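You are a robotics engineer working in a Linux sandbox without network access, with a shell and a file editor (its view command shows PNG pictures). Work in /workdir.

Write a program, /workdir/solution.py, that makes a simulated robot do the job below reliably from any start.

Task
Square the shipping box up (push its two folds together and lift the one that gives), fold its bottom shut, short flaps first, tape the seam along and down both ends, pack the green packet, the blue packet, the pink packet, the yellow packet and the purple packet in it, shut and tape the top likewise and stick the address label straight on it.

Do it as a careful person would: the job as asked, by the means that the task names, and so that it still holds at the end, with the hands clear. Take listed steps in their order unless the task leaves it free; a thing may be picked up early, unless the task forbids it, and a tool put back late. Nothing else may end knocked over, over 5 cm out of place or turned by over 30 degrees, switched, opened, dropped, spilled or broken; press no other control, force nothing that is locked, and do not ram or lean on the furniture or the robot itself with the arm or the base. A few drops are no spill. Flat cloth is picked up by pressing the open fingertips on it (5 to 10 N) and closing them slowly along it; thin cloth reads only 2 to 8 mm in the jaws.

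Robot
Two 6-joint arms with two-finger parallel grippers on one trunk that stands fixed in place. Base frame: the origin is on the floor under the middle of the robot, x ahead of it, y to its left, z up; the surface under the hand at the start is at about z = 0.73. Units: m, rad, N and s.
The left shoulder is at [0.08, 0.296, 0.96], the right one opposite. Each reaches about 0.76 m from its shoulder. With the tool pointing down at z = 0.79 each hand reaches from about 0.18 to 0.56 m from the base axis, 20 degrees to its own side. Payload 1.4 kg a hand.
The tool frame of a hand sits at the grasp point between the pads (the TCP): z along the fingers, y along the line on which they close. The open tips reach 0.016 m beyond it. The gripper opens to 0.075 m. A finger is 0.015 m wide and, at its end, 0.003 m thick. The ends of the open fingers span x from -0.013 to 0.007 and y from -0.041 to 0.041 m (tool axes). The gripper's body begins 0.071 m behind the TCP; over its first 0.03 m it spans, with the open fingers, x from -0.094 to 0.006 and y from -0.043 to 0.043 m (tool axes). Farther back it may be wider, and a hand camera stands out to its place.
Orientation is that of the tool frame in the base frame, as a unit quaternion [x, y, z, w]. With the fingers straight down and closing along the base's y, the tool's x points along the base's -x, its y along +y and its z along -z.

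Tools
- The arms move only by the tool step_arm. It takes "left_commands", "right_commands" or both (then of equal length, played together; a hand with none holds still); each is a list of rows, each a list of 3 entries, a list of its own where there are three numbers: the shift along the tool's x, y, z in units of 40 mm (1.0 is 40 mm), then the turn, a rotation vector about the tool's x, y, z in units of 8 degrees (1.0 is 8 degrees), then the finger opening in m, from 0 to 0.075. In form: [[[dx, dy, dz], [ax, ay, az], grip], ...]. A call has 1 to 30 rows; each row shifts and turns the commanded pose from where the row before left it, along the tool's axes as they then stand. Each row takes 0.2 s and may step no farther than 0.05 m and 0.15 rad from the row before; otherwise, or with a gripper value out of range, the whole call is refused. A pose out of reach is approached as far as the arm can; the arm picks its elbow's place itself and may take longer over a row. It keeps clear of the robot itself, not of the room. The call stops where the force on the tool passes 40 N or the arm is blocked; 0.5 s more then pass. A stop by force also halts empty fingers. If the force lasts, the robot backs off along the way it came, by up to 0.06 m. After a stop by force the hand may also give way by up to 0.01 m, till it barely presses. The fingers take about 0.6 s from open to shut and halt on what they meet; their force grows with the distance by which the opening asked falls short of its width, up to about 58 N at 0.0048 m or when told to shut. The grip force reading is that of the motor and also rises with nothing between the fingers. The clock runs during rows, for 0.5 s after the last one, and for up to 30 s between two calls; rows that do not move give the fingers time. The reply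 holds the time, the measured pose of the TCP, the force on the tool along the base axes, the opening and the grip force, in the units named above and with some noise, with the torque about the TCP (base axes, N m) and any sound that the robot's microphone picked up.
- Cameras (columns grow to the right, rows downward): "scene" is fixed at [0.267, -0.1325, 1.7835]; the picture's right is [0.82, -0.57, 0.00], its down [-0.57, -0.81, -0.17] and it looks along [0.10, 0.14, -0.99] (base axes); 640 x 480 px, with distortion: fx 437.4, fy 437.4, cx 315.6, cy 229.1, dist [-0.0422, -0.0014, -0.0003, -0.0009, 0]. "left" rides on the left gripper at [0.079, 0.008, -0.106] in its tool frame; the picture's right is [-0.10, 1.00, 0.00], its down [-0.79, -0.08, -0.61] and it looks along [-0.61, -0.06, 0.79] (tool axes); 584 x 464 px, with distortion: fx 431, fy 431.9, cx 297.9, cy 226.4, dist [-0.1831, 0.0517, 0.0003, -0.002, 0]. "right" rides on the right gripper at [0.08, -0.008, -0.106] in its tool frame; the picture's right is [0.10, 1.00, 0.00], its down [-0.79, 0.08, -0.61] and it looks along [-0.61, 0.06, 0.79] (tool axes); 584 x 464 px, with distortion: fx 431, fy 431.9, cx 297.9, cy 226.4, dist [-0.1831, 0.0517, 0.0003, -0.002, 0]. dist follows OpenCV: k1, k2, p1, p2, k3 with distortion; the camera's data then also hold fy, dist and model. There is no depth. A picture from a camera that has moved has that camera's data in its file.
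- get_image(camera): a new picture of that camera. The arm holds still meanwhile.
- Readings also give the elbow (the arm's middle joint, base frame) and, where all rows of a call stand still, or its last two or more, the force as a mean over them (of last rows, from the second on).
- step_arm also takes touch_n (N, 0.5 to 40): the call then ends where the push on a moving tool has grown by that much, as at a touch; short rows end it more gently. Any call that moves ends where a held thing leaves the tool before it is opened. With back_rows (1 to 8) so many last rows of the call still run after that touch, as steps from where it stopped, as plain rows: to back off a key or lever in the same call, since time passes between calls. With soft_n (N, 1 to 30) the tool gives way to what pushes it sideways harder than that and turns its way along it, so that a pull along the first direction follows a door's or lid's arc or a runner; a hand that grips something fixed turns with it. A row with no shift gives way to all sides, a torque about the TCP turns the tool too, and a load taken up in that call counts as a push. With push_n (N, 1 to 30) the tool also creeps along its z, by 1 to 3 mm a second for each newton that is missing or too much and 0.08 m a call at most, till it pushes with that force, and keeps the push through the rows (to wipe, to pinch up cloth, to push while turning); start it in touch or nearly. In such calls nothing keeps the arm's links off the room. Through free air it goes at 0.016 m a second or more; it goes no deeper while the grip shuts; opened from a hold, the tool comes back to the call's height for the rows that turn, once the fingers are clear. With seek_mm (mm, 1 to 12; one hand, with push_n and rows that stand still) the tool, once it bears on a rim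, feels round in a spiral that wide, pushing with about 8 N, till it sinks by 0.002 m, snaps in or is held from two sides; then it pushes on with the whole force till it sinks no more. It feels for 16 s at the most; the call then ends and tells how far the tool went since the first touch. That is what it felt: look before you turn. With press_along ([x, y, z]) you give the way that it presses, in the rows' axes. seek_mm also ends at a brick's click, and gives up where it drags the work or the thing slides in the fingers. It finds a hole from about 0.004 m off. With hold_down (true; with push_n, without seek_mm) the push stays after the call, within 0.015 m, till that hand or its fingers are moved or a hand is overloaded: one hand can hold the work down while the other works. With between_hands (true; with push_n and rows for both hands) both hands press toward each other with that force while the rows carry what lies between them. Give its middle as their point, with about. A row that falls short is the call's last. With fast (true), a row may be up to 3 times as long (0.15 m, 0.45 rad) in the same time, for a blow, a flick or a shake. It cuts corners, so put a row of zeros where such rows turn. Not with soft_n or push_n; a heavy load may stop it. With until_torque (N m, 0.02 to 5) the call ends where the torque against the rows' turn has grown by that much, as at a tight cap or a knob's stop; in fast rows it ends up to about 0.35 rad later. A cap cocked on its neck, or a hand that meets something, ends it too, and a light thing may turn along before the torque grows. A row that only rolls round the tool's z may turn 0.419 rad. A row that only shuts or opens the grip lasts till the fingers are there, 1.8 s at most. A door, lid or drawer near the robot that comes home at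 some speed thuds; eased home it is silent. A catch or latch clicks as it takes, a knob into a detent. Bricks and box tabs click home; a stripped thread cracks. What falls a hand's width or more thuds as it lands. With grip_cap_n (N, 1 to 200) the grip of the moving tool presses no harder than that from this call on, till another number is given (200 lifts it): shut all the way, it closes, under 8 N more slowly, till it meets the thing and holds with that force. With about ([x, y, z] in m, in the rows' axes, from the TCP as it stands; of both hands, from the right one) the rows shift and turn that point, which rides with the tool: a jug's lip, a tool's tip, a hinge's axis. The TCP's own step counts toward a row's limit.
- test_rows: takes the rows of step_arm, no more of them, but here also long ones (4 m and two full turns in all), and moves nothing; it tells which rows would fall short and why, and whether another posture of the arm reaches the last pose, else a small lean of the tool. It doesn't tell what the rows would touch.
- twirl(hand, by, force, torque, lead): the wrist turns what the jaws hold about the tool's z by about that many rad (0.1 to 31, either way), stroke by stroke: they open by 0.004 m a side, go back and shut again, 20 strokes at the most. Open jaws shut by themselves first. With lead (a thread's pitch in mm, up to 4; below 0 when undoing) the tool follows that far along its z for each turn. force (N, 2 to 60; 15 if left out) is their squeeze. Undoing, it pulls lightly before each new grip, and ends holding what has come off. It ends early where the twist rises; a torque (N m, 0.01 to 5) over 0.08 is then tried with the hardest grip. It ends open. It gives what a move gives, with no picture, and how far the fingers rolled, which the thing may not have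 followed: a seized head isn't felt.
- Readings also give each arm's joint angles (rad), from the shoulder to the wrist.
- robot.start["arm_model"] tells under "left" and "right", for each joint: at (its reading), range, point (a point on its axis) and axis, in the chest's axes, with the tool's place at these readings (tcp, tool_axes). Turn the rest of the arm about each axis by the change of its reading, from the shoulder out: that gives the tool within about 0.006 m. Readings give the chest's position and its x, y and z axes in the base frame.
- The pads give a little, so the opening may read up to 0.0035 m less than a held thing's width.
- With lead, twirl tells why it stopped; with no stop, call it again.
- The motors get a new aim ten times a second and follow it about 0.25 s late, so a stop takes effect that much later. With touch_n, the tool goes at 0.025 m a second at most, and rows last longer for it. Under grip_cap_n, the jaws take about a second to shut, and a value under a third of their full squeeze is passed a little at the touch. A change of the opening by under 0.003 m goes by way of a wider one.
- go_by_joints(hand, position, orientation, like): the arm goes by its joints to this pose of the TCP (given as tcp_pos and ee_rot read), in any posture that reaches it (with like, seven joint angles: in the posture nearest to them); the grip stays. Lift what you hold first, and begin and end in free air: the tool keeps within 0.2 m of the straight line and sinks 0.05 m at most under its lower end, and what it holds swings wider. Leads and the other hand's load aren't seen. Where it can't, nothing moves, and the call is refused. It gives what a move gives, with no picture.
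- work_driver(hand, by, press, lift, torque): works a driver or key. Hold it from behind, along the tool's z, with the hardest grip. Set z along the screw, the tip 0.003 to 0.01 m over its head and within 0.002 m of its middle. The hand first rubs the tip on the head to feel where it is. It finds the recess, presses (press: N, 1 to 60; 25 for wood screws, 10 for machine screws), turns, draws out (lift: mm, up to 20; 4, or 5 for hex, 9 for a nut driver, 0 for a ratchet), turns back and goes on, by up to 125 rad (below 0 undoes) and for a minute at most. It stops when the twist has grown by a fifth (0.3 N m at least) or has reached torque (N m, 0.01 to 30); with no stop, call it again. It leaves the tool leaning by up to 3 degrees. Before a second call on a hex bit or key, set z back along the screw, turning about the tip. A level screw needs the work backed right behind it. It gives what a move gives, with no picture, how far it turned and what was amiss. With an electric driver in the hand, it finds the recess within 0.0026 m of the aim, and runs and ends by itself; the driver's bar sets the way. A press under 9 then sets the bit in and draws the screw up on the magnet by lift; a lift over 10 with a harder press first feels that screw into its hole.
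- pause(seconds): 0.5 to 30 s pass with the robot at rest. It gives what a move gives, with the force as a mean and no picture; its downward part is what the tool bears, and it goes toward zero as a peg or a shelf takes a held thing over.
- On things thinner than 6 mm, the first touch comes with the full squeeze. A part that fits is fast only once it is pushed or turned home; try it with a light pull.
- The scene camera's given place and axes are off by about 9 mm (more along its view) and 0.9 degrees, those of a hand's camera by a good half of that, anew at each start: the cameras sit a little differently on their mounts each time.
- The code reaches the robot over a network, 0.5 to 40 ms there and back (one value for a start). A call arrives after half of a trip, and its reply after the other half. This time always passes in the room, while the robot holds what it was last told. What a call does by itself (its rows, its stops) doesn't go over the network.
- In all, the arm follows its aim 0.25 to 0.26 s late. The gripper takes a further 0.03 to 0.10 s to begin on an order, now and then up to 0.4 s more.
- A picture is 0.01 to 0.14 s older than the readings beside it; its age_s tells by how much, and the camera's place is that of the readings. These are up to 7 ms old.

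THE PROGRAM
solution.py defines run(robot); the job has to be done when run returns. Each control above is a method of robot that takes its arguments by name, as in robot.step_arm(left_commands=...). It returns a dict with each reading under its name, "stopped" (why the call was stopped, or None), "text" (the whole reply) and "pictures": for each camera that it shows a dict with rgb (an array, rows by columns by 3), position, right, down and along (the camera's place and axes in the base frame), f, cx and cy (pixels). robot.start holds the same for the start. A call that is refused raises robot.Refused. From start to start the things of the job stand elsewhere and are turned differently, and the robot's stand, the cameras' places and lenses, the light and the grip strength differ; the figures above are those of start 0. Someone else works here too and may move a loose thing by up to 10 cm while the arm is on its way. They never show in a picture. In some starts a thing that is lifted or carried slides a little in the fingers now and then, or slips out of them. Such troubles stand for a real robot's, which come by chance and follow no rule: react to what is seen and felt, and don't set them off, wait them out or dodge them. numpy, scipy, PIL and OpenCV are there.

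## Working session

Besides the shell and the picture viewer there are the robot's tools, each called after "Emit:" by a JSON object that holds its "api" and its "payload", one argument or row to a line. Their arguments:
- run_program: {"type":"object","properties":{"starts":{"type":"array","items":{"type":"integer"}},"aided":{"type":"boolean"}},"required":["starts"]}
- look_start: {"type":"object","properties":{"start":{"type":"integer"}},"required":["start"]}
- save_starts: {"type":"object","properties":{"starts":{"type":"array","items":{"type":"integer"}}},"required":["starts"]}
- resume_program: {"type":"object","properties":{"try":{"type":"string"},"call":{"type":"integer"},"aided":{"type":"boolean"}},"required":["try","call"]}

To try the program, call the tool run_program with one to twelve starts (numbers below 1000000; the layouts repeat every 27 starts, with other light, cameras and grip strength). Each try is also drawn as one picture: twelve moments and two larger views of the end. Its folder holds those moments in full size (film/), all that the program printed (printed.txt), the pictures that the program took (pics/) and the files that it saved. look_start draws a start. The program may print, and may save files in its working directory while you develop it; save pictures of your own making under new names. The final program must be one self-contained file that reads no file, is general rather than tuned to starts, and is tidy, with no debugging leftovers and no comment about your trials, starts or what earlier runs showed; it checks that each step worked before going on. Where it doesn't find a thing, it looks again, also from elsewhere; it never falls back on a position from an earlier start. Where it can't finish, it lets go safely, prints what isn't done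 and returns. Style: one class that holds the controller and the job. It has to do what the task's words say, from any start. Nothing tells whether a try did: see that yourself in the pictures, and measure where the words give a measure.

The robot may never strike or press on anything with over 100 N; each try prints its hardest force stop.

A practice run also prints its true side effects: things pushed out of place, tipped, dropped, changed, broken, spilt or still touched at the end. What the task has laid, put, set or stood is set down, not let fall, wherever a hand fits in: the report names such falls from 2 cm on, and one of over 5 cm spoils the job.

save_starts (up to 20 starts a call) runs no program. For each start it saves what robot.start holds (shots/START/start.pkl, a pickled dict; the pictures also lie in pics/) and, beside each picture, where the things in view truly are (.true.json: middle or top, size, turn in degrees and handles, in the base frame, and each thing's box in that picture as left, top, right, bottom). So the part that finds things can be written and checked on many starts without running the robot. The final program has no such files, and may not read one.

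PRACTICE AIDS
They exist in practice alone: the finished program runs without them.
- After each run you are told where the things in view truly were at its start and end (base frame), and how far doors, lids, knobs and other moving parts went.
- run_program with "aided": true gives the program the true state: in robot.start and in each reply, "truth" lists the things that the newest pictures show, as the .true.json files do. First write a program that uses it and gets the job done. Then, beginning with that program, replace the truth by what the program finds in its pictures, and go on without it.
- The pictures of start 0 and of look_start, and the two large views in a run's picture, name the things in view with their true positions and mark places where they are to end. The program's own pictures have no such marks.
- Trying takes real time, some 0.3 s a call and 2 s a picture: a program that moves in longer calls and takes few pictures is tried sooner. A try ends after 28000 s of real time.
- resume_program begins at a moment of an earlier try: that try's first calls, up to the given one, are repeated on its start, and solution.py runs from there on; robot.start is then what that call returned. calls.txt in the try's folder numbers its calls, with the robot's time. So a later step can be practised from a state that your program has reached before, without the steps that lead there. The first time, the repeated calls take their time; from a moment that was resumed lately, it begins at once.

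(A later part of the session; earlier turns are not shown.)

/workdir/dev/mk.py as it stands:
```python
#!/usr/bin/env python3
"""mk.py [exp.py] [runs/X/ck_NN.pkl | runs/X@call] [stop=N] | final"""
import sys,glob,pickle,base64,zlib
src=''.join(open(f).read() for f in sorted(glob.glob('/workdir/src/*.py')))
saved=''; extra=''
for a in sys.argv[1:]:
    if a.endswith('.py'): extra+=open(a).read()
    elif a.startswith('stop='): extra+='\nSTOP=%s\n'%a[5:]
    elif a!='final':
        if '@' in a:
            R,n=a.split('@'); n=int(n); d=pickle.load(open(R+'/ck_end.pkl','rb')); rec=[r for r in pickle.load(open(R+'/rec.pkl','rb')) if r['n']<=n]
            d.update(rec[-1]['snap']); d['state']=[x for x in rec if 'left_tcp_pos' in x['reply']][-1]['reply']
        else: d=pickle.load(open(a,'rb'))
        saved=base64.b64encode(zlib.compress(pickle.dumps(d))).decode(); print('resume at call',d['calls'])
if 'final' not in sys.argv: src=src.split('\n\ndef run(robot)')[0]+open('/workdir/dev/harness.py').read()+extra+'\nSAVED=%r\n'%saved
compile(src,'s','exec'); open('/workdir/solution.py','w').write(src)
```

```bash
cd /workdir; cat src/00_head.py src/80_job.py; cat dev/harness.py
```

```text
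"""Square up, tape, pack, close and label a shipping box with two soft six-joint arms."""
from collections import namedtuple
from contextlib import contextmanager, suppress
from functools import lru_cache, partial

import cv2
import numpy as np
from scipy.spatial.distance import cdist
from scipy.spatial.transform import Rotation

HANDS = ("left", "right")
SIDE = {"left": 1.0, "right": -1.0}
OTHER = {"left": "right", "right": "left"}
JOINTS = [0, 1, 3, 4, 5, 6]
X, Y, Z = np.eye(3)
CORNERS = np.array([(u, v, w) for u in (-1, 1) for v in (-1, 1) for w in (-1, 1)], float)
OPEN = 0.075
TABLE = 0.73
ARM_ROOT, SHOULDER = np.array([0.06, 0.3, 0.0]), 0.02  # the left arm's upright axis from the chest; the shoulder from it
LINKS = np.array([[0.0, 0.0, 0.264], [-0.06, 0.0, 0.245], [0.0, 0.0, 0.074]])  # of an arm that points straight up
WRIST_TO_TCP = np.array([0.044, 0.0, 0.1662])
FINGER = np.array([(0.012, -0.0045, 0.02), (0.012, 0.0105, 0.02), (-0.02, -0.0045, 0.02), (0.012, 0.0245, -0.06),
                   (-0.07, -0.0045, -0.07), (0.012, -0.0045, -0.07), (-0.07, 0.0525, -0.07)])  # a hull round a shut finger
STIFFNESS = np.array([80.0, 80.0, 80.0, 10.0, 10.0, 10.0])  # N m per rad
MOST_STRAIN = 0.465  # rad by which the aim may be turned beyond the hand
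MOST_LAG = (0.04, 0.0038)  # how far the aim may stay beyond the hand before the arm counts as blocked, and how much more per N
FRICTION = np.array([0.005, 0.012, 0.0125, 0.009, 0.008, 0.007])  # rad by which a joint trails its aim

# Postures (joint readings, the same for both arms): out of the way, and a tour that shows every joint's offset.
PARK = np.array([-0.45, -0.5, 1.9, 1.1, 1.57, 0.0])
TOUR = np.array([[0.0, -0.5, 1.9, 1.2, 1.5, -1.7], [0.7, -0.1, 2.4, 0.1, 2.2, -1.7], [0.9, 0.7, 1.2, 1.1, 2.3, -1.8],
                 [0.7, 0.7, 1.1, 0.9, 1.4, -1.3], [-0.1, 0.7, 1.4, 1.2, 0.8, -0.1], [0.4, 0.0, 2.3, 0.0, 0.8, 1.8],
                 [-0.1, 0.5, 1.4, 1.4, 0.8, 1.8], [0.9, 0.5, 1.1, 1.3, 1.8, 1.6], [0.3, 0.0, 1.7, 1.3, 1.5, 0.3]])

# A waypoint: the TCP, the tool's axes, the opening (None keeps it) and the force (and torque) to push with.
Way = namedtuple("Way", "place rot opening push", defaults=(None, (0.0, 0.0, 0.0)))

# The outcome of a search: how roomy the best route is, the route, its joint readings and its parameters.
Choice = namedtuple("Choice", "score route path values")

# The outcome of a look: whether the thing was recognised, how well, what share of it is in sight, and its pose.
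Sighting = namedtuple("Sighting", "sure merit seen pose")

# The box. Its axes run along the seam, from the front wall to the back wall, and from the bottom to the top.
# Walls are in the order left, right, front, back; flaps[0] are the bottom's angles (0 open, 90 shut), flaps[1] the top's.
Box = namedtuple("Box", "centre rot skew flaps")
LENGTH, WIDTH, CARD, FLAP = 0.24, 0.17, 0.0035, 0.086
END = LENGTH / 2 + CARD
SHORT, LONG = (0, 1), (2, 3)
HALF_HEIGHT = np.array([0.047, 0.047, 0.0505, 0.0505])
REACH = (0.066, 0.066, 0.071, 0.071)  # how far from its crease a flap is pushed
SPRUNG = 50  # the angle to which long flaps spring back
OVERFOLD = 144  # the angle at which the short flaps are held, so that they spring back to shut
SPREAD = 0.055  # the opening with which one hand holds both long flaps
CREASE = ([0, 16, 60, 100, 150], [0, 1.9, 2.1, 1.7, 1.1])  # a flap's angle, and its moment in N m per m of crease
SQUEEZE = 7.0  # with which both hands hold the box to roll it
ROLLING, LIFTS = np.r_[0, 0, np.linspace(0, 1, 7), 1, 1], np.r_[0, 0, [0.03] * 7, 0, 0]  # the stages of a roll
FLOOR = TABLE + 2 * CARD

PACKETS = {"green": (0.08, 0.05, 0.032), "blue": (0.082, 0.052, 0.03), "pink": (0.068, 0.044, 0.024),
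           "yellow": (0.075, 0.046, 0.028), "purple": (0.074, 0.05, 0.024)}
# The short flaps stay shut only if they are bent far down inside, so the packets lie in two layers across the box's middle.
# A slot is a place along the seam, across it and above the floor, and a turn from the seam.
SLOTS = {"green": (0.0, 0.008, 0.0, 0), "blue": (0.0, -0.055, 0.0, 0), "pink": (0.0, 0.002, 0.0, 0),
         "yellow": (0.0, 0.041, 0.032, 90), "purple": (0.0, -0.041, 0.03, 90)}
# The hand can't set packets down at the long walls, so it pushes them there by opening its fingers beside them.
# The fingertips' steps are given as a place across the seam, a height and an opening.
SHOVES = {"green": ((-0.03, 0.05, 0.0), (-0.03, 0.017, 0.0), (-0.015, 0.017, 0.03), (-0.008, 0.017, OPEN), (-0.008, 0.05, 0.06)),
          "blue": ((0.004, 0.05, 0.0), (0.004, 0.017, 0.0), (0.002, 0.017, 0.03), (0.0, 0.017, 0.06), (0.0, 0.05, 0.05))}
NAMES = {name: name + " packet" for name in PACKETS} | {"box": "box", "gun": "tape gun", "label": "label"}
BITE = 0.014  # how far below a packet's top the fingertips go

LABEL = np.array([0.114, 0.076])
PINCH = 0.015  # how much of the label's end the fingers take

# The tape gun lying on its side: x to its nose, z up, from the middle of its outline.
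ROLLER, ROLLER_RADIUS = np.array([0.139, -0.051, 0.0]), 0.012
ROLL, ROLL_RADIUS = np.array([0.035, 0.008, 0.0]), 0.054
HANDLE = np.array([-0.055, -0.0175, -0.019])  # where the fingertips go
RIM, RIM_RADIUS = np.array([0.0345, 0.01, 0.024]), 0.056  # the upper edge of the roll
FOOT = np.linspace([-0.0265, -0.027, -0.024], [-0.0265, -0.019, -0.024], 5)  # the front edge of the handle's foot
LEANS = {False: (15, 45), True: (-15, 30)}  # with which the hand clears the roll, in a forward grasp and a backward one
BACKWARD_LEAN = 8.0
TAILS = (0.055, 0.047)  # how far the bottom's tape and the top's go down the end walls
WALL_PRESS, TOP_PRESS = 4.7, 6.0  # enough to stick the tape, too little to twist the gun in the jaws
HOLD_PRESS = 13.5  # with which the right hand holds the box meanwhile
LAST_TILT, CUT_TILT = -52.0, -28.0  # on the far wall the blade stands clear at the first and bites at the second
GUN_MASS, GUN_BALANCE, GUN_HEIGHT = 0.47, np.array([-0.01, -0.005, 0.0]), 0.029

# The palest colours that count fully, as the logarithms of red and of blue over green, against the table's grey.
HUES = {"green": (-0.24, -0.19), "blue": (-0.15, 0.13), "pink": (0.16, 0.057), "yellow": (0.05, -0.36), "purple": (0.06, 0.11),
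        "box": (0.11, -0.19), "gun": (0.5, -0.075)}
CELL = 0.003  # of a plan: a picture as it falls on a level plane, rows along x and columns along y
PLAN_X, PLAN_Y = np.arange(0.05, 0.95, CELL), np.arange(-0.45, 0.85, CELL)

# Solid things are blocks: a centre, axes and half sizes. A loose thing has them in its own frame, whose origin
# is so high, and is known by the outline of its coloured parts.
UPRIGHT = np.eye(3)
FIXED = [(np.array([0.5, 0.0, TABLE - 0.5]), UPRIGHT, np.array([2.0, 2.0, 0.5])),
         (np.array([0.055, 0.0, 0.85]), UPRIGHT, np.array([0.115, 0.41, 0.04])),
         (np.array([-0.02, 0.0, 1.3]), UPRIGHT, np.array([0.04, 0.04, 0.45])),
         *((ARM_ROOT * [1, side, 1] + Z * 0.94, UPRIGHT, np.array([0.042, 0.042, 0.06])) for side in (1, -1))]
HEIGHTS = {name: TABLE + size[2] / 2 for name, size in PACKETS.items()} | {"gun": TABLE + GUN_HEIGHT, "label": TABLE + 0.075}
SOLIDS = {name: [(np.zeros(3), UPRIGHT, np.array(size) / 2)] for name, size in PACKETS.items()} | {
    "label": [((0.026, 0.0, -0.0375), UPRIGHT, (0.059, 0.06, 0.0375)), ((-0.028, 0.0, -0.013), UPRIGHT, (0.029, 0.038, 0.015))],
    "gun": [((-0.093, -0.017, 0.0), UPRIGHT, (0.062, 0.012, 0.016)), (ROLL, UPRIGHT, (ROLL_RADIUS, ROLL_RADIUS, GUN_HEIGHT)),
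            ((0.115, -0.03, 0.0), UPRIGHT, (0.038, 0.033, GUN_HEIGHT))]}
OUTLINES = SOLIDS | {
    "label": [(np.zeros(3), UPRIGHT, (*LABEL / 2, 0.0003))],
    "gun": [((-0.09, -0.0175, 0.0), UPRIGHT, (0.063, 0.009, 0.015))] + [
        (ROLL + Z * (GUN_HEIGHT - 0.002), Rotation.from_euler("z", yaw, degrees=True).as_matrix(), (0.0365, 0.0065, 0.001))
        for yaw in range(0, 180, 20)]}
BERTH = 0.016  # the room that moving parts want around them
TRIES = 7  # of each step of the job


class Setback(Exception):
    """A step can't be done as things stand."""


class Halted(Setback):
    """The robot has ended a move early without touching anything."""


def unit(v):
    v = np.asarray(v, float)
    return v / np.sqrt(v @ v)


def turn(vector):
    """Rotation matrix of a rotation vector."""
    return cv2.Rodrigues(np.asarray(vector, float))[0]


def spun(axis, angles):
    """Rotation matrices about the x, y or z axis (0, 1, 2)."""
    out, i, k = np.zeros(np.shape(angles) + (3, 3)), (axis + 1) % 3, (axis + 2) % 3
    cos, sin = np.cos(angles), np.sin(angles)
    out[..., axis, axis], out[..., i, i], out[..., k, k], out[..., k, i], out[..., i, k] = 1, cos, cos, sin, -sin
    return out


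def about(axis, degrees):
    return turn(unit(axis) * np.radians(degrees))


def turn_of(matrix):
    """Rotation vector of a rotation matrix."""
    return Rotation.from_matrix(matrix).as_rotvec()


def axes(z, y):
    """Tool axes with the fingers along z, closing as nearly as possible along y."""
    z = unit(z)
    y = unit(y - z * np.dot(y, z))
    return np.array([cross(y, z), y, z]).T


def leaning(forward, leftward, spin=0.0):
    """Tool axes with the fingers down, leaning toward +x and +y and spun about the vertical by so many degrees."""
    return axes([np.tan(np.radians(forward)), np.tan(np.radians(leftward)), -1], about(Z, spin) @ Y)


def heading(v):
    return np.degrees(np.arctan2(v[1], v[0]))


def touch(point, rot, opening=None, push=(0.0, 0.0, 0.0)):
    """The waypoint that brings the fingertips to a point."""
    return Way(point - rot[:, 2] * 0.015, rot, opening, np.array(push, float))


def skew(v):
    out = np.zeros(v.shape[:-1] + (3, 3))
    out[..., 2, 1], out[..., 0, 2], out[..., 1, 0] = v[..., 0], v[..., 1], v[..., 2]
    return out - np.swapaxes(out, -1, -2)


def cross(a, b):
    return a[..., [1, 2, 0]] * b[..., [2, 0, 1]] - a[..., [2, 0, 1]] * b[..., [1, 2, 0]]


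def stack(blocks):
    return tuple(np.array(part) for part in zip(*blocks))


def placed(blocks, centre, rot):
    """Blocks that are given in a thing's own frame, in the base frame."""
    return [(centre + rot @ middle, rot @ own, np.array(half)) for middle, own, half in blocks]



    # ---------------------------------------------------------------- the job

    def recover(self, keep_hold=False):
        """Take the strain off the arms, draw them back and clear them. The right hand may keep its hold on the flaps."""
        if not keep_hold or self.hold_down and np.linalg.norm(self.pose("right")[0] - self.hold_down.place) > 0.03:
            self.hold_down = None
        with suppress(Setback):
            self.send({hand: [(self.joints(hand), 0.0 if self.holding[hand] else np.clip(self.state[hand + "_finger_gap"] + 0.008, 0.02, OPEN),
                               np.zeros(6))] * 5 for hand in self.free_hands()}, grip_cap_n=200)
        for hand, name in self.holding.items():
            if name in self.things and self.state[hand + "_finger_gap"] < 0.01:
                self.things[name] = np.r_[self.tips(hand)[:2], HEIGHTS[name]], self.things[name][1]
                self.lost.add(name)
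                self.let_go(hand)
        for hand in self.free_hands():
            if np.abs(self.goal[hand] - PARK).max() > 0.1:
                with suppress(Setback):
                    self.back_off(hand)
        if self.springy and not self.hold_down:
            self.box, self.springy = self.with_flaps(LONG, SPRUNG), False
        self.clear_hands()

    def clear_hands(self):
        """Put down what the hands hold, and park them."""
        for hand in sorted(HANDS, key=lambda hand: self.holding[hand] is not None):
            if self.holding[hand] == "gun":
                self.lay_gun(*self.things["gun"])
            elif self.holding[hand] in PACKETS:
                self.set_down(hand, self.way_back)
            self.park(hand)

    def attempt(self, title, step):
        """Carry out a step; after a setback, recover and try it again. Returns whether it worked."""
        for count in range(TRIES):
            try:
                if count:
                    self.recover(keep_hold=count != 4)
                step()
                return True
            except Exception as trouble:
                print("%s: %s" % (title, trouble))
        with suppress(Exception):
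            self.recover()
        return False

    def work(self):
        steps = [("finding the things", self.get_bearings), ("squaring the box", self.stand_on_top),
                 ("sealing the bottom", self.seal), ("laying the tape gun down", self.clear_hands), ("turning the box over", self.turn_over),
                 *(("packing the " + NAMES[name], partial(self.pack, name)) for name in PACKETS),
                 ("sealing the top", self.seal), ("laying the tape gun down", self.clear_hands), ("sticking the label", self.label_box)]
        while steps and self.attempt(*steps[0]):
            del steps[0]
        if self.gun_home and not self.attempt("putting the gun back", self.return_gun):
            steps.append(("putting the gun back", None))
        self.attempt("clearing the hands", self.park)
        print("Not done: " + ", ".join(title for title, _ in steps) if steps else "The box is packed, taped and labelled.")


def run(robot):
    BoxPacker(robot).work()

# ======================= development harness =======================
import pickle, time, base64, zlib, traceback, copy, sys
np.set_printoptions(precision=3,suppress=True,linewidth=200)
DEV=[]; DRY=False
TN=dict(green='green packet',blue='blue packet',pink='pink packet',yellow='yellow packet',purple='purple packet',label='address label',gun='red tape gun')
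WALLS=('left','right','front','back')
def plain(v):
    if isinstance(v,(Box,Way,Choice)): return (type(v).__name__,)+tuple(plain(x) for x in v)
    if isinstance(v,list): return [plain(x) for x in v]
    return copy.deepcopy(v)
def unplain(v):
    if isinstance(v,tuple) and len(v) and isinstance(v[0],str) and v[0] in('Box','Way','Choice'): return globals()[v[0]](*[unplain(x) for x in v[1:]])
    if isinstance(v,list): return [unplain(x) for x in v]
    return v
def kabsch(A,B):
    a,b=A.mean(0),B.mean(0); U,_,Vt=np.linalg.svd((B-b).T@(A-a)); R=U@np.diag([1,1,np.linalg.det(U@Vt)])@Vt; return R,b-R@a
def fit_truth(T,last=None):
    sk=[t['now'] if k!='back wall' else 180-t['now'] for k,t in T.items() if k.endswith(' wall')]
    sk=np.mean(sk) if sk else last.skew
    fl=np.zeros((2,4)) if last is None else last.flaps.copy()
    for e,en in enumerate(('bottom','top')):
        for i,w in enumerate(WALLS):
            if f'{w} {en} flap' in T: fl[e,i]=T[f'{w} {en} flap']['now']
    P=BoxPacker.panels(Box(np.zeros(3),np.eye(3),sk,fl)); A=[];B=[]
    for i,w in enumerate(WALLS):
        k='shipping box' if w=='front' else w+' wall'
        if k in T: A.append(P[i][0]); B.append(T[k]['centre'])
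        for e,en in enumerate(('bottom','top')):
            t=T.get(f'{w} {en} flap')
            if t: c,R,h=P[4+4*e+i]; A+=[c,c-R[:,1]*h[1]]; B+=[t['centre'],t['pivot']]
    R,t=kabsch(np.array(A),np.array(B))
    return Box(t,R,sk,fl)
class Spy:
    def __init__(s,robot,dev): s.r=robot; s.start=robot.start; s.Refused=robot.Refused; s.dev=dev
    def __getattr__(s,name):
        def call(**kw):
            r=getattr(s.r,name)(**kw); s.dev.heard(name,kw,r); return r
        return call
class Dev(BoxPacker):
    SKIP=('robot','state','records','out','T','cpu','random')
    def __init__(s,robot,saved=None):
        DEV[:]=[s]; s.records=[]; s.out=open('log.txt','w'); s.T={}; s.calls=0; s.K=None; s.tbox=None; s.done=0; s.cpu=time.process_time(); s.summary=[]
        if saved and 'calls' in saved:
            s.robot=Spy(robot,s); s.random=np.random.default_rng(0); s.state=robot.start if 'left_tcp_pos' in robot.start else saved['state']
        else: BoxPacker.__init__(s,Spy(robot,s))
        s.__dict__.update({k:unplain(v) for k,v in (saved or {}).items() if k not in s.SKIP})
        s.resumed=s.done; s.done=0; s.see(robot.start)
    def snapshot(s,skip=()): return {k:plain(v) for k,v in s.__dict__.items() if k not in s.SKIP+skip}
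    def see(s,r):
        for t in r.get('truth') or []: s.T[t['name'].replace('shipping box ','')]=dict(t,call=s.calls)
    def say(s,*a): print('#%d'%s.calls,*a,file=s.out,flush=True)
    def heard(s,name,kw,r):
        s.calls+=1; s.see(r)
        s.records.append(dict(n=s.calls,name=name,kw=kw,reply={k:v for k,v in r.items() if k!='pictures'},snap=None if DRY else s.snapshot(('lens','cargo','way_back','summary'))))
        if 'left_tcp_pos' in r and name!='test_rows':
            s.state=r; o='%.1f'%r['clock']
            if DRY or kw.get('seconds')==0.5: return
            for h in HANDS:
                if h+'_commands' in kw or kw.get('hand')==h:
                    p,R=s.pose(h); g,G=s.target(h)
                    o+=' |%s %s e%s %.1fd F%s g%.1f/%.0f'%(h[0],p.round(3),((p-g)*1000).round(0),np.degrees(np.linalg.norm(turn_of(R@G.T))),s.effort(h).round(0),r[h+'_finger_gap']*1000,r[h+'_finger_force'])
            extra=[l for l in r['text'].split('\n') if not l.startswith(('clock','left_','right_','chest','left joints','right joints','stops so far'))]
            f=sys._getframe(2); names=[]
            while f and len(names)<2:
                if f.f_code.co_name not in('send','move','swing','move_both','fingers','call','wrapped','roll_tape','resync'): names.append(f.f_code.co_name)
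                f=f.f_back
            s.say(' ',names[0],o,r['stopped'] or '',' '.join(extra))
            if s.K and 'travel' not in names: s.truths(names[0])
    def look(s,name):
        v=BoxPacker.look(s,name)
        cv2.imwrite('v%04d_%s.png'%(s.calls,name),v['rgb'][:,:,::-1])
        s.records[-1]['view']={k:x for k,x in v.items() if k not in('rgb','clear')}; v['n']=s.calls
        return v
    def true_box(s):
        T={k:t for k,t in s.T.items() if t['call']==s.calls}
        if sum('flap' in k for k in T)<2: return None
        b=fit_truth(T,s.tbox); s.tbox=b; K,t=s.K
        return b._replace(centre=K.T@(b.centre-t),rot=K.T@b.rot)
    def true_thing(s,name):
        t=s.T.get(TN[name]); K,sh=s.K
        return t and t['call']==s.calls and (K.T@(np.array(t['centre'])-sh),t['yaw']-heading(K[:,0]),t['tilt'])
    def truths(s,where):
        b=s.true_box(); o=''
        if b:
            o='box %s d%s rot%s skew %.0f %s'%(b.centre.round(3),((b.centre-s.box.centre)*1000).round(0),np.degrees(turn_of(b.rot@s.box.rot.T)).round(0),b.skew,' '.join('%.0f'%a for a in b.flaps[s.upper_end()]))
        for h,n in s.holding.items():
            t=n and s.true_thing(n)
            if t and n=='gun':
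                c,G=s.gun_pose(); o+=' gun slip %s'%((t[0]-c)@G*1000).round(0)
                if where=='tape_seam': o+=' roller %s'%(s.roller()*1000).round(0)
            elif t: p,R=s.pose(h); o+=' %s in hand %s yaw %.0f tilt %.0f'%(n,((t[0]-p)@R*1000).round(0),t[1],t[2])
        if where in('set_down','shove','fetch','stick_label','take_stock'):
            for n in (*PACKETS,'label'):
                t=s.true_thing(n)
                if t and b and np.all(np.abs((t[0]-b.centre)@b.rot)[:2]<(0.13,0.1)) and (n=='label' or where!='stick_label'):
                    F=s.seam()[1]; o+=' %s%s %.0f/%.0f'%(n[:2],((t[0]-np.r_[b.centre[:2],FLOOR])@F*1000).round(0),(t[1]-heading(F[:,0])+90)%180-90,t[2])
        if o: s.say('      T',o)
    def mark(s,name):
        d=s.snapshot(); d['state']={k:v for k,v in s.state.items() if k!='pictures'}
        pickle.dump(d,open('ck_%s.pkl'%name,'wb'))
    def attempt(s,title,step):
        if s.done<s.resumed: s.done+=1; return True
        if s.done>=STOP: raise KeyboardInterrupt
        s.mark('%02d'%s.done); s.say('STEP',s.done,title,'t=%.0f cpu=%.0f'%(s.state['clock'],time.process_time()-s.cpu))
        def run():
            try: step()
            except Setback as e:
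                s.say('SETBACK',e,' < '.join(f.name for f in traceback.extract_tb(e.__traceback__)[::-1] if f.name not in('wrapped','check','run')))
                if DRY: raise KeyboardInterrupt
                raise
            except Exception:
                s.say('SETBACK CRASH',traceback.format_exc())
                if DRY: raise KeyboardInterrupt
                raise
        ok=BoxPacker.attempt(s,title,run); s.done+=1
        if not DRY: pickle.dump(s.records,open('rec.pkl','wb'))
        return ok
    def get_bearings(s):
        BoxPacker.get_bearings(s)
        s.say('edge %.3f'%s.edge,'leaflet',(s.fixed[len(FIXED)][0]-s.fixed[len(FIXED)][1]@[0,0,0.17]),'box',s.box.centre,'%.0f'%(heading(s.box.rot[:,0])-90),{k:v[0][:2].round(2).tolist() for k,v in s.things.items()})
        N=[k for k in s.things if TN[k] in s.T]
        if len(N)>3:
            A=np.array([s.things[k][0] for k in N]); B=np.array([s.T[TN[k]]['centre'] for k in N]); A[:,2]=B[:,2]=0
            s.K=kabsch(np.vstack([A,A+Z]),np.vstack([B,B+Z])); s.say('frame yaw %.1f'%heading(s.K[0][:,0]),'errors',(np.linalg.norm(A@s.K[0].T+s.K[1]-B,axis=1)*1000).round(1))
    def locate(s,name,views,expected,reach,searched=None):
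        f=BoxPacker.locate(s,name,views,expected,reach,searched)
        if name=='box' or len(views)>1 or reach>0.02 or f.seen>0.25 and (not f.sure or np.linalg.norm(f.pose[0]-expected[0])>0.005):
            e=''
            if s.K and name!='box':
                t=s.true_thing(name)
                if t: e='err %s %.0f'%(((f.pose[0]-t[0])*1000).round(0),(heading(f.pose[1][:,0])-t[1]+45)%90-45)
            elif s.K:
                b=s.true_box()
                if b: e='err %s rot%s skew %.0f/%.0f'%(((f.pose[0]-b.centre)*1000).round(0),np.degrees(turn_of(f.pose.rot@b.rot.T)).round(0),f.pose.skew,b.skew)
            s.say('    see',name,len(views),reach,'SURE' if f.sure else 'no','merit %.2f seen %.2f'%f[1:3],'off',((f.pose[0]-expected[0])*1000).round(0),e)
        return f
    def take_stock(s,name='box'):
        BoxPacker.take_stock(s,name)
        if s.K: s.truths('take_stock')
    def approach(s,name,**c):
        s.say('APPROACH',sys._getframe(1).f_code.co_name,name,*['%s %.2f %s'%(h,x.score,'' if x.values is None else x.values.round(2)) for h,x in c.items()])
        s.summary.append((sys._getframe(1).f_code.co_name,min(x.score for x in c.values())))
        BoxPacker.approach(s,name,**c)
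    def find_spot(s,*a):
        t=time.process_time(); r=BoxPacker.find_spot(s,*a); s.say('SPOT',sys._getframe(1).f_code.co_name,'%.2f'%r[0],r[1],'room %.2f'%a[0](*r[1]),{h:round(float(c.score),2) for h,c in r[2].items()},'%.1fs'%(time.process_time()-t))
        s.summary.append(('spot',r[0])); return r
    def recover(s,keep_hold=False):
        s.say('RECOVER',keep_hold,bool(s.hold_down))
        try: BoxPacker.recover(s,keep_hold)
        except Exception as e:
            s.say('SETBACK in recover',e if isinstance(e,Setback) else traceback.format_exc()); raise
    def aim_tape(s):
        BoxPacker.aim_tape(s); s.say('VEER',s.veer,'room %.2f'%s.tape_room()); s.summary.append(('tape',s.tape_room()))
    def sight_gun(s,tol):
        h=s.gun_hold; r=BoxPacker.sight_gun(s,tol); o=''; t=s.K and s.T.get('red tape gun')
        if t and t['call']==s.calls:
            K,sh=s.K; c=K.T@(np.array(t['centre'])-sh); C,G=s.gun_pose(); u=(K.T@(np.array(t['handles'][0])-sh)-c)@G; piv=np.arctan2(-u[2],-u[0])
            o='true piv %.1f roller off %s'%(np.degrees(piv),(((c-C)@G+[0,0,0.139*piv])*1000).round(0))
        s.say('SIGHT shift %.1f turned %.1f'%(r*1000,np.degrees(turn_of(s.gun_hold[1]@h[1].T))[1]),o); return r
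    def plan_place(s,name,hand,held=0.0):
        r=BoxPacker.plan_place(s,name,hand,held); s.say('PLACE',name,hand,'held %.0f'%held,'%.2f'%r.score,r.values.round(3))
        if held: s.summary.append(('place',r.score+0.004*abs(held-r.values[0])))
        return r
    def bend(s,hand,pair):
        r=BoxPacker.bend(s,hand,pair); s.say('    bend',hand,'%.0f'%r); return r
def run(robot):
    saved=pickle.loads(zlib.decompress(base64.b64decode(SAVED))) if SAVED else None
    if saved and 'calls' not in saved: saved=saved.get(tuple(np.round(robot.start['pictures']['scene']['position'],3)))
    d=Dev(robot,saved)
    try: main(d)
    except KeyboardInterrupt: pass
    except Exception: print(traceback.format_exc()[-700:]); d.say(traceback.format_exc())
    finally:
        d.say('END t=%.0f cpu=%.0f'%(d.state['clock'],time.process_time()-d.cpu)); d.mark('end'); pickle.dump(d.records,open('rec.pkl','wb'))
STOP=99
def main(d): d.work()
```

```bash
cd /workdir; python3 dev/mk.py; timeout 560 python3 dev/dry.py 20 13 2>&1 | tail -30
```

```text
20 step 15 667s cpu 114 low: place=0.27 place=0.58
13 step 10 486s cpu 140 low: place=0.53 #188 SETBACK no free way for the left arm find_way < travel < tape_seam < seal
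```

```bash
cd /workdir; cat src/10_arm.py src/20_move.py
```

```text
class BoxPacker:
    """Controller and job. Poses are true poses in a frame level with the table; joints are as the motors read them."""

    def __init__(self, robot):
        self.robot = robot
        self.state = robot.start
        self.base = (np.array(self.state["chest axes"]).T, np.array(self.state["chest position"]))
        self.low, self.high = np.array(self.state["arm_model"]["left"]["range"])[JOINTS].T
        self.low[2] = 0.4  # short of the straight elbow
        self.offset = {hand: np.zeros(6) for hand in HANDS}
        self.aim = {hand: self.joints(hand) for hand in HANDS}
        self.goal = dict(self.aim)
        self.lead = {hand: np.zeros(6) for hand in HANDS}
        self.push = {hand: np.zeros(6) for hand in HANDS}
        self.grip = dict.fromkeys(HANDS, OPEN)
        self.adrift = set()  # arms whose aim is known only roughly
        self.sounds = []
        self.holding = dict.fromkeys(HANDS)  # the name of what a hand carries, its mass and centre, and balls on it
        self.load = dict.fromkeys(HANDS)
        self.cargo = {hand: np.zeros((0, 5)) for hand in HANDS}
        self.way_back = self.gun_hold = self.gun_home = None
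        self.hold_down = None  # the waypoint at which the right hand keeps the long flaps shut
        self.veer = 0.0  # by how much the gun turns from the seam toward its far end, to stay in reach
        self.fixed, self.edge = list(FIXED), None
        self.box, self.maybe = None, []  # the state in which the box is expected, and others in which it may be
        self.springy = False  # whether only a hand keeps the long flaps shut
        self.things, self.packed, self.lost = {}, {}, set()  # poses on the table and in the box, and names without one
        self.alarms = 0  # how many times in a row things have seemed to be moved
        self.random = np.random.default_rng(0)
        self.roominess = np.zeros(20)  # at the waypoints of the routes last rated; the tightest is looked at first
        self.mount, self.lens, self.grey = {}, {}, {}
        for name, picture in self.state["pictures"].items():
            place = np.array(picture["position"])
            rot = Rotation.from_matrix(np.column_stack([picture[k] for k in ("right", "down", "along")])).as_matrix()
            if name in HANDS:
                tcp, tool = self.forward(name, self.joints(name))[:2]
                place, rot = tool.T @ (place - tcp), tool.T @ rot
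            self.mount[name] = (place, rot)
            self.lens[name] = (np.array([[picture["f"], 0, picture["cx"]], [0, picture["fy"], picture["cy"]], [0, 0, 1]]),
                               np.array(picture["dist"], float))

    # ---------------------------------------------------------------- kinematics (for one posture or a stack)

    def forward(self, hand, q):
        """TCP, tool axes, and a point and the direction of each joint's axis."""
        side, (chest, origin) = SIDE[hand], self.base
        plane = chest @ spun(2, -side * q[..., 0])
        links = plane[..., None, :, :] @ spun(1, np.cumsum(q[..., 1:4], -1))
        tool = links[..., 2, :, :] @ spun(0, side * (np.pi / 2 - q[..., 4])) @ spun(2, -side * q[..., 5])
        points, spins = np.zeros(q.shape + (3,)), np.empty(q.shape + (3,))
        points[..., 0, :] = origin + chest @ (ARM_ROOT * [1, side, 1])
        points[..., 1, :] = plane[..., 0] * SHOULDER
        points[..., 2:5, :] = (links @ LINKS[:, :, None])[..., 0]
        points = np.cumsum(points, -2)
        spins[..., 0, :], spins[..., 1:4, :] = -side * chest[:, 2], plane[..., None, :, 1]
        spins[..., 4, :], spins[..., 5, :] = -side * links[..., 2, :, 0], -side * tool[..., 2]
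        return points[..., 5, :] + tool @ WRIST_TO_TCP, tool, points, spins

    def sag(self, hand, q):
        """How far the links lie from the motors' readings under their own weight and the load."""
        tcp, rot, points, spins = self.forward(hand, q)
        mass, centre = self.load[hand] or (0.0, np.zeros(3))
        masses = np.array([0.0, 1.3, 0.9, 0.45, 0.35, 0.75 + mass])
        last = tcp + rot @ (0.75 * np.array([-0.035, 0, -0.095]) + mass * centre) / masses[5]
        centres = np.concatenate([(points[..., :5, :] + points[..., 1:, :]) / 2, last[..., None, :]], -2)
        beyond = np.triu(np.ones((6, 6))) * masses
        lever = beyond @ centres - beyond.sum(1)[:, None] * points
        torque = 9.81 * (spins[..., 1] * lever[..., 0] - spins[..., 0] * lever[..., 1]) * [0, 1, 1, 1, 1, 1]
        return np.radians(torque * [0, 0.04, 0.04, 0.25, 0.25, 0.25] + 0.15 * np.tanh(torque / 0.05))

    def true_joints(self, hand, q):
        return q + self.offset[hand] + self.sag(hand, q)

    def pose_at(self, hand, q):
        return self.forward(hand, self.true_joints(hand, q))[:2]

    def joints(self, hand):
        return np.array(self.state[hand + "_joint angles"])[JOINTS]

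    def pose(self, hand):
        """Where the hand truly is."""
        return self.pose_at(hand, self.joints(hand))

    def target(self, hand):
        """Where the hand was last sent."""
        return self.pose_at(hand, self.goal[hand])

    def inverse(self, hand, place, rot):
        """Elbow-up joint readings for a pose; they leave their range the more, the farther it is out of reach."""
        side, (chest, origin) = SIDE[hand], self.base
        wrist = (place - rot @ WRIST_TO_TCP - origin) @ chest - ARM_ROOT * [1, side, 1]
        yaw = np.arctan2(wrist[..., 1], wrist[..., 0])
        tool = spun(2, -yaw) @ chest.T @ rot
        pitch = np.arctan2(-tool[..., 2, 2], tool[..., 0, 2]) + np.pi / 2
        out = np.hypot(wrist[..., 0], wrist[..., 1]) - SHOULDER - LINKS[2, 2] * np.sin(pitch)
        up = wrist[..., 2] - LINKS[2, 2] * np.cos(pitch)
        upper, fore = np.linalg.norm(LINKS[:2], axis=1)
        stretch = (out ** 2 + up ** 2 - upper ** 2 - fore ** 2) / (2 * upper * fore)
        bend = np.arccos(np.clip(stretch, -1, 1)) - np.maximum(stretch - 1, 0)
        shoulder = np.arctan2(out, up) - np.arctan2(fore * np.sin(bend), upper + fore * np.cos(bend))
        elbow = bend - np.arctan2(LINKS[1, 0], LINKS[1, 2])
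        q = np.stack([-side * yaw, shoulder, elbow, pitch - shoulder - elbow, np.arccos(np.clip(-side * tool[..., 1, 2], -1, 1)),
                      -side * np.arctan2(tool[..., 1, 0], tool[..., 1, 1])], -1)
        return q - self.offset[hand] - self.sag(hand, q)

    def slack(self, q):
        """How far the joints are from the nearest end of their range."""
        return np.minimum(q - self.low, self.high - q).min()

    def posture(self, hand, place, rot):
        q = self.inverse(hand, place, rot)
        if self.slack(q) < 0.03:
            raise Setback("a pose is out of the %s arm's reach" % hand)
        return q

    # ---------------------------------------------------------------- motion

    def wrench_map(self, hand, q):
        """Joint torques per force and torque at the TCP, and the wrench that bears the hand's load."""
        tcp, rot, points, spins = self.forward(hand, q + self.offset[hand])
        mass, centre = self.load[hand] or (0.0, np.zeros(3))
        weight = 9.81 * mass * Z
        return np.hstack([cross(spins, tcp - points), spins]), np.r_[weight, cross(rot @ centre, weight)]

    def effort(self, hand, arm=np.zeros(3)):
        """The force with which the hand pushes, so far from the TCP, from how far its joints trail their aim."""
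        q = self.joints(hand)
        jac, load = self.wrench_map(hand, q)
        torque = STIFFNESS * (self.aim[hand] - q - 0.7 * self.lead[hand]) - jac @ load
        trust = 1 / (STIFFNESS * FRICTION)
        return np.linalg.lstsq((jac[:, :3] + jac[:, 3:] @ skew(arm)) * trust[:, None], torque * trust, rcond=None)[0]

    def bear_down(self, hand, way, force):
        """The waypoint with the fingertips pressing down with a force, or with as much of it as the arm can keep up."""
        jac = self.wrench_map(hand, self.inverse(hand, *way[:2]))[0][:, :3]
        push = -Z * min(force, 2 * MOST_LAG[0] / np.linalg.norm(jac.T @ (jac[:, 2] / STIFFNESS)))
        return way._replace(push=np.r_[push, cross(way.rot[:, 2] * 0.015, push)])

    def send(self, tracks, **options):
        """Play tracks (hand -> a row each of joints, opening and push)."""
        count = max(len(track) for track in tracks.values())
        for first in range(0, count, 30):
            commands = {}
            for hand, track in tracks.items():
                place, rot = self.forward(hand, self.aim[hand])[:2]
                rows = []
                for i in range(first, min(count, first + 30)):
                    q, self.grip[hand], self.push[hand] = track[min(i, len(track) - 1)]
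                    self.lead[hand] = np.clip(self.lead[hand] + 4 * (q - self.goal[hand]), -FRICTION, FRICTION)
                    jac, load = self.wrench_map(hand, q)
                    strain = self.lead[hand] + jac @ (self.push[hand] + load) / STIFFNESS
                    strain *= min(1.0, MOST_STRAIN / (np.linalg.norm(jac[:, 3:].T @ strain) + 1e-9))
                    if i == min(count, first + 30) - 1:
                        most = MOST_LAG[0] + MOST_LAG[1] * np.linalg.norm((self.push[hand] + load)[:3])
                        strain *= min(1.0, most / (np.linalg.norm(jac[:, :3].T @ strain) + 1e-9))
                    aim = np.clip(q + strain, self.low + 0.02, self.high - 0.02)
                    while True:
                        new_place, new_rot = self.forward(hand, aim)[:2]
                        shift, twist = rot.T @ (new_place - place), turn_of(rot.T @ new_rot)
                        if np.linalg.norm(shift) < 0.049 and np.linalg.norm(twist) < 0.148:
                            break
                        aim = aim + 0.15 * (self.aim[hand] - aim)
                    self.goal[hand], self.aim[hand] = q, aim
                    rows.append([(shift / 0.04).tolist(), (np.degrees(twist) / 8).tolist(), float(self.grip[hand])])
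                    place, rot = new_place, new_rot
                commands[hand + "_commands"] = rows
            self.state = self.robot.step_arm(**commands, **options)
            self.sounds += (self.state.get("heard") or "").replace(",", " ").split()
            self.heed_stop(tracks)

    def heed_stop(self, moved):
        """A stop takes the strain off both arms. An arm that only sags under its load may be taken for blocked."""
        stop = self.state["stopped"]
        if not stop and "out of reach" not in self.state["text"]:
            return
        near = all(np.linalg.norm(self.pose(hand)[0] - self.target(hand)[0]) < 0.04 for hand in moved)
        for hand in HANDS if stop else moved:
            jac, load = self.wrench_map(hand, self.joints(hand))
            self.goal[hand], self.aim[hand] = self.joints(hand), self.joints(hand) + jac @ load / STIFFNESS
            self.lead[hand], self.push[hand] = np.zeros(6), np.zeros(6)
            self.adrift.add(hand)
        raise Setback(stop) if stop and not ("blocked" in stop and near) else Halted(stop or "a pose is out of reach")

    def resync(self):
        """After a stop the robot's aim is known only roughly. Set it anew, and take up the hold on the flaps again."""
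        for hand in sorted(self.adrift):
            place, rot = self.forward(hand, self.aim[hand])[:2]
            back = np.array(self.state["chest axes"]).T @ self.base[0].T
            place = self.state["chest position"] + back @ (place - self.base[1])
            with suppress(self.robot.Refused):
                self.state = self.robot.go_by_joints(hand=hand, position=place.tolist(),
                                                     orientation=Rotation.from_matrix(back @ rot).as_quat().tolist(),
                                                     like=self.state[hand + "_joint angles"])
                if not self.state["stopped"]:
                    self.adrift.discard(hand)
        if self.hold_down and not self.push["right"].any():
            self.move(0.06, right=self.hold_down)

    @staticmethod
    def rows_between(a, b, speed):
        """How many rows it takes from one pose to another."""
        return max(np.linalg.norm(b[0] - a[0]) / min(0.042, speed * 0.2),
                   np.linalg.norm(turn_of(a[1].T @ b[1])) / min(0.13, speed * 0.8 + 0.03))

    def swing(self, speed=0.2, **paths):
        """Go through joint readings, or lists of them, on straight lines in joint space."""
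        self.resync()
        tracks = {}
        for hand, path in paths.items():
            here, rows = self.goal[hand], []
            for there in np.reshape(path, (-1, 6)):
                shares = np.linspace(0, 1, 13)
                poses = [self.forward(hand, here + (there - here) * share) for share in shares]
                clock = np.cumsum([0] + [self.rows_between(a, b, speed) + 1e-6 for a, b in zip(poses, poses[1:])])
                rows += [here + (there - here) * np.interp(t, clock, shares) for t in np.linspace(0, clock[-1], int(clock[-1]) + 2)[1:]]
                rows.append(there)
                here = there
            tracks[hand] = [(q, self.grip[hand], np.zeros(6)) for q in rows[:-1]]
        self.send(tracks)

    def move(self, speed=0.1, wait=0, options=None, **routes):
        """Move one hand or both on straight lines through a waypoint or a list of them."""
        routes = {hand: route if isinstance(route, list) else [route] for hand, route in routes.items()}
        here = {hand: Way(*self.target(hand), self.grip[hand], self.push[hand]) for hand in routes}
        tracks = {hand: [] for hand in routes}
        for k in range(max(len(route) for route in routes.values())):
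            there, count = {}, 1
            for hand, route in routes.items():
                way = Way(*route[min(k, len(route) - 1)])
                there[hand] = way._replace(opening=here[hand].opening if way.opening is None else way.opening,
                                           push=np.r_[way.push, np.zeros(3)][:6])
                count = max(count, self.rows_between(here[hand], way, speed),
                            np.linalg.norm((there[hand].push - here[hand].push)[:3]) / (1 + 10 * speed))
            for hand in routes:
                a, b = here[hand], there[hand]
                twist = turn_of(a.rot.T @ b.rot)
                tracks[hand] += [(self.posture(hand, a.place + (b.place - a.place) * share, a.rot @ turn(twist * share)),
                                  b.opening, a.push + (b.push - a.push) * share)
                                 for share in np.linspace(0, 1, int(np.ceil(count)) + 1)[1:]]
            here = there
        self.send({hand: track + track[-1:] * wait for hand, track in tracks.items()}, **(options or {}))

    def fingers(self, wait=3, options=None, **openings):
        self.send({hand: [(self.goal[hand], opening, self.push[hand])] * wait for hand, opening in openings.items()},
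                  **(options or {}))

    def move_both(self, speed, steps):
        self.move(speed, **{hand: [step[hand] for step in steps] for hand in HANDS})

    def back_off(self, hand):
        """Let a hand stop pushing and draw back a little: along its fingers, if it can, and upward."""
        place, rot = self.target(hand)
        shifts = [shift for shift in (Z * 0.015 - rot[:, 2] * 0.022, Z * 0.02) if self.slack(self.inverse(hand, place + shift, rot)) > 0.03]
        self.move(0.07, **{hand: [Way(place + shift, rot) for shift in [0 * Z] + shifts[:1]]})

    def free_hands(self):
        return HANDS[:1] if self.hold_down else HANDS

    def tips(self, hand):
        place, rot = self.pose(hand)
        return place + rot[:, 2] * 0.015

    def let_go(self, hand):
        """Note that a hand carries nothing any more."""
        self.holding[hand], self.load[hand], self.cargo[hand] = None, None, np.zeros((0, 5))
```

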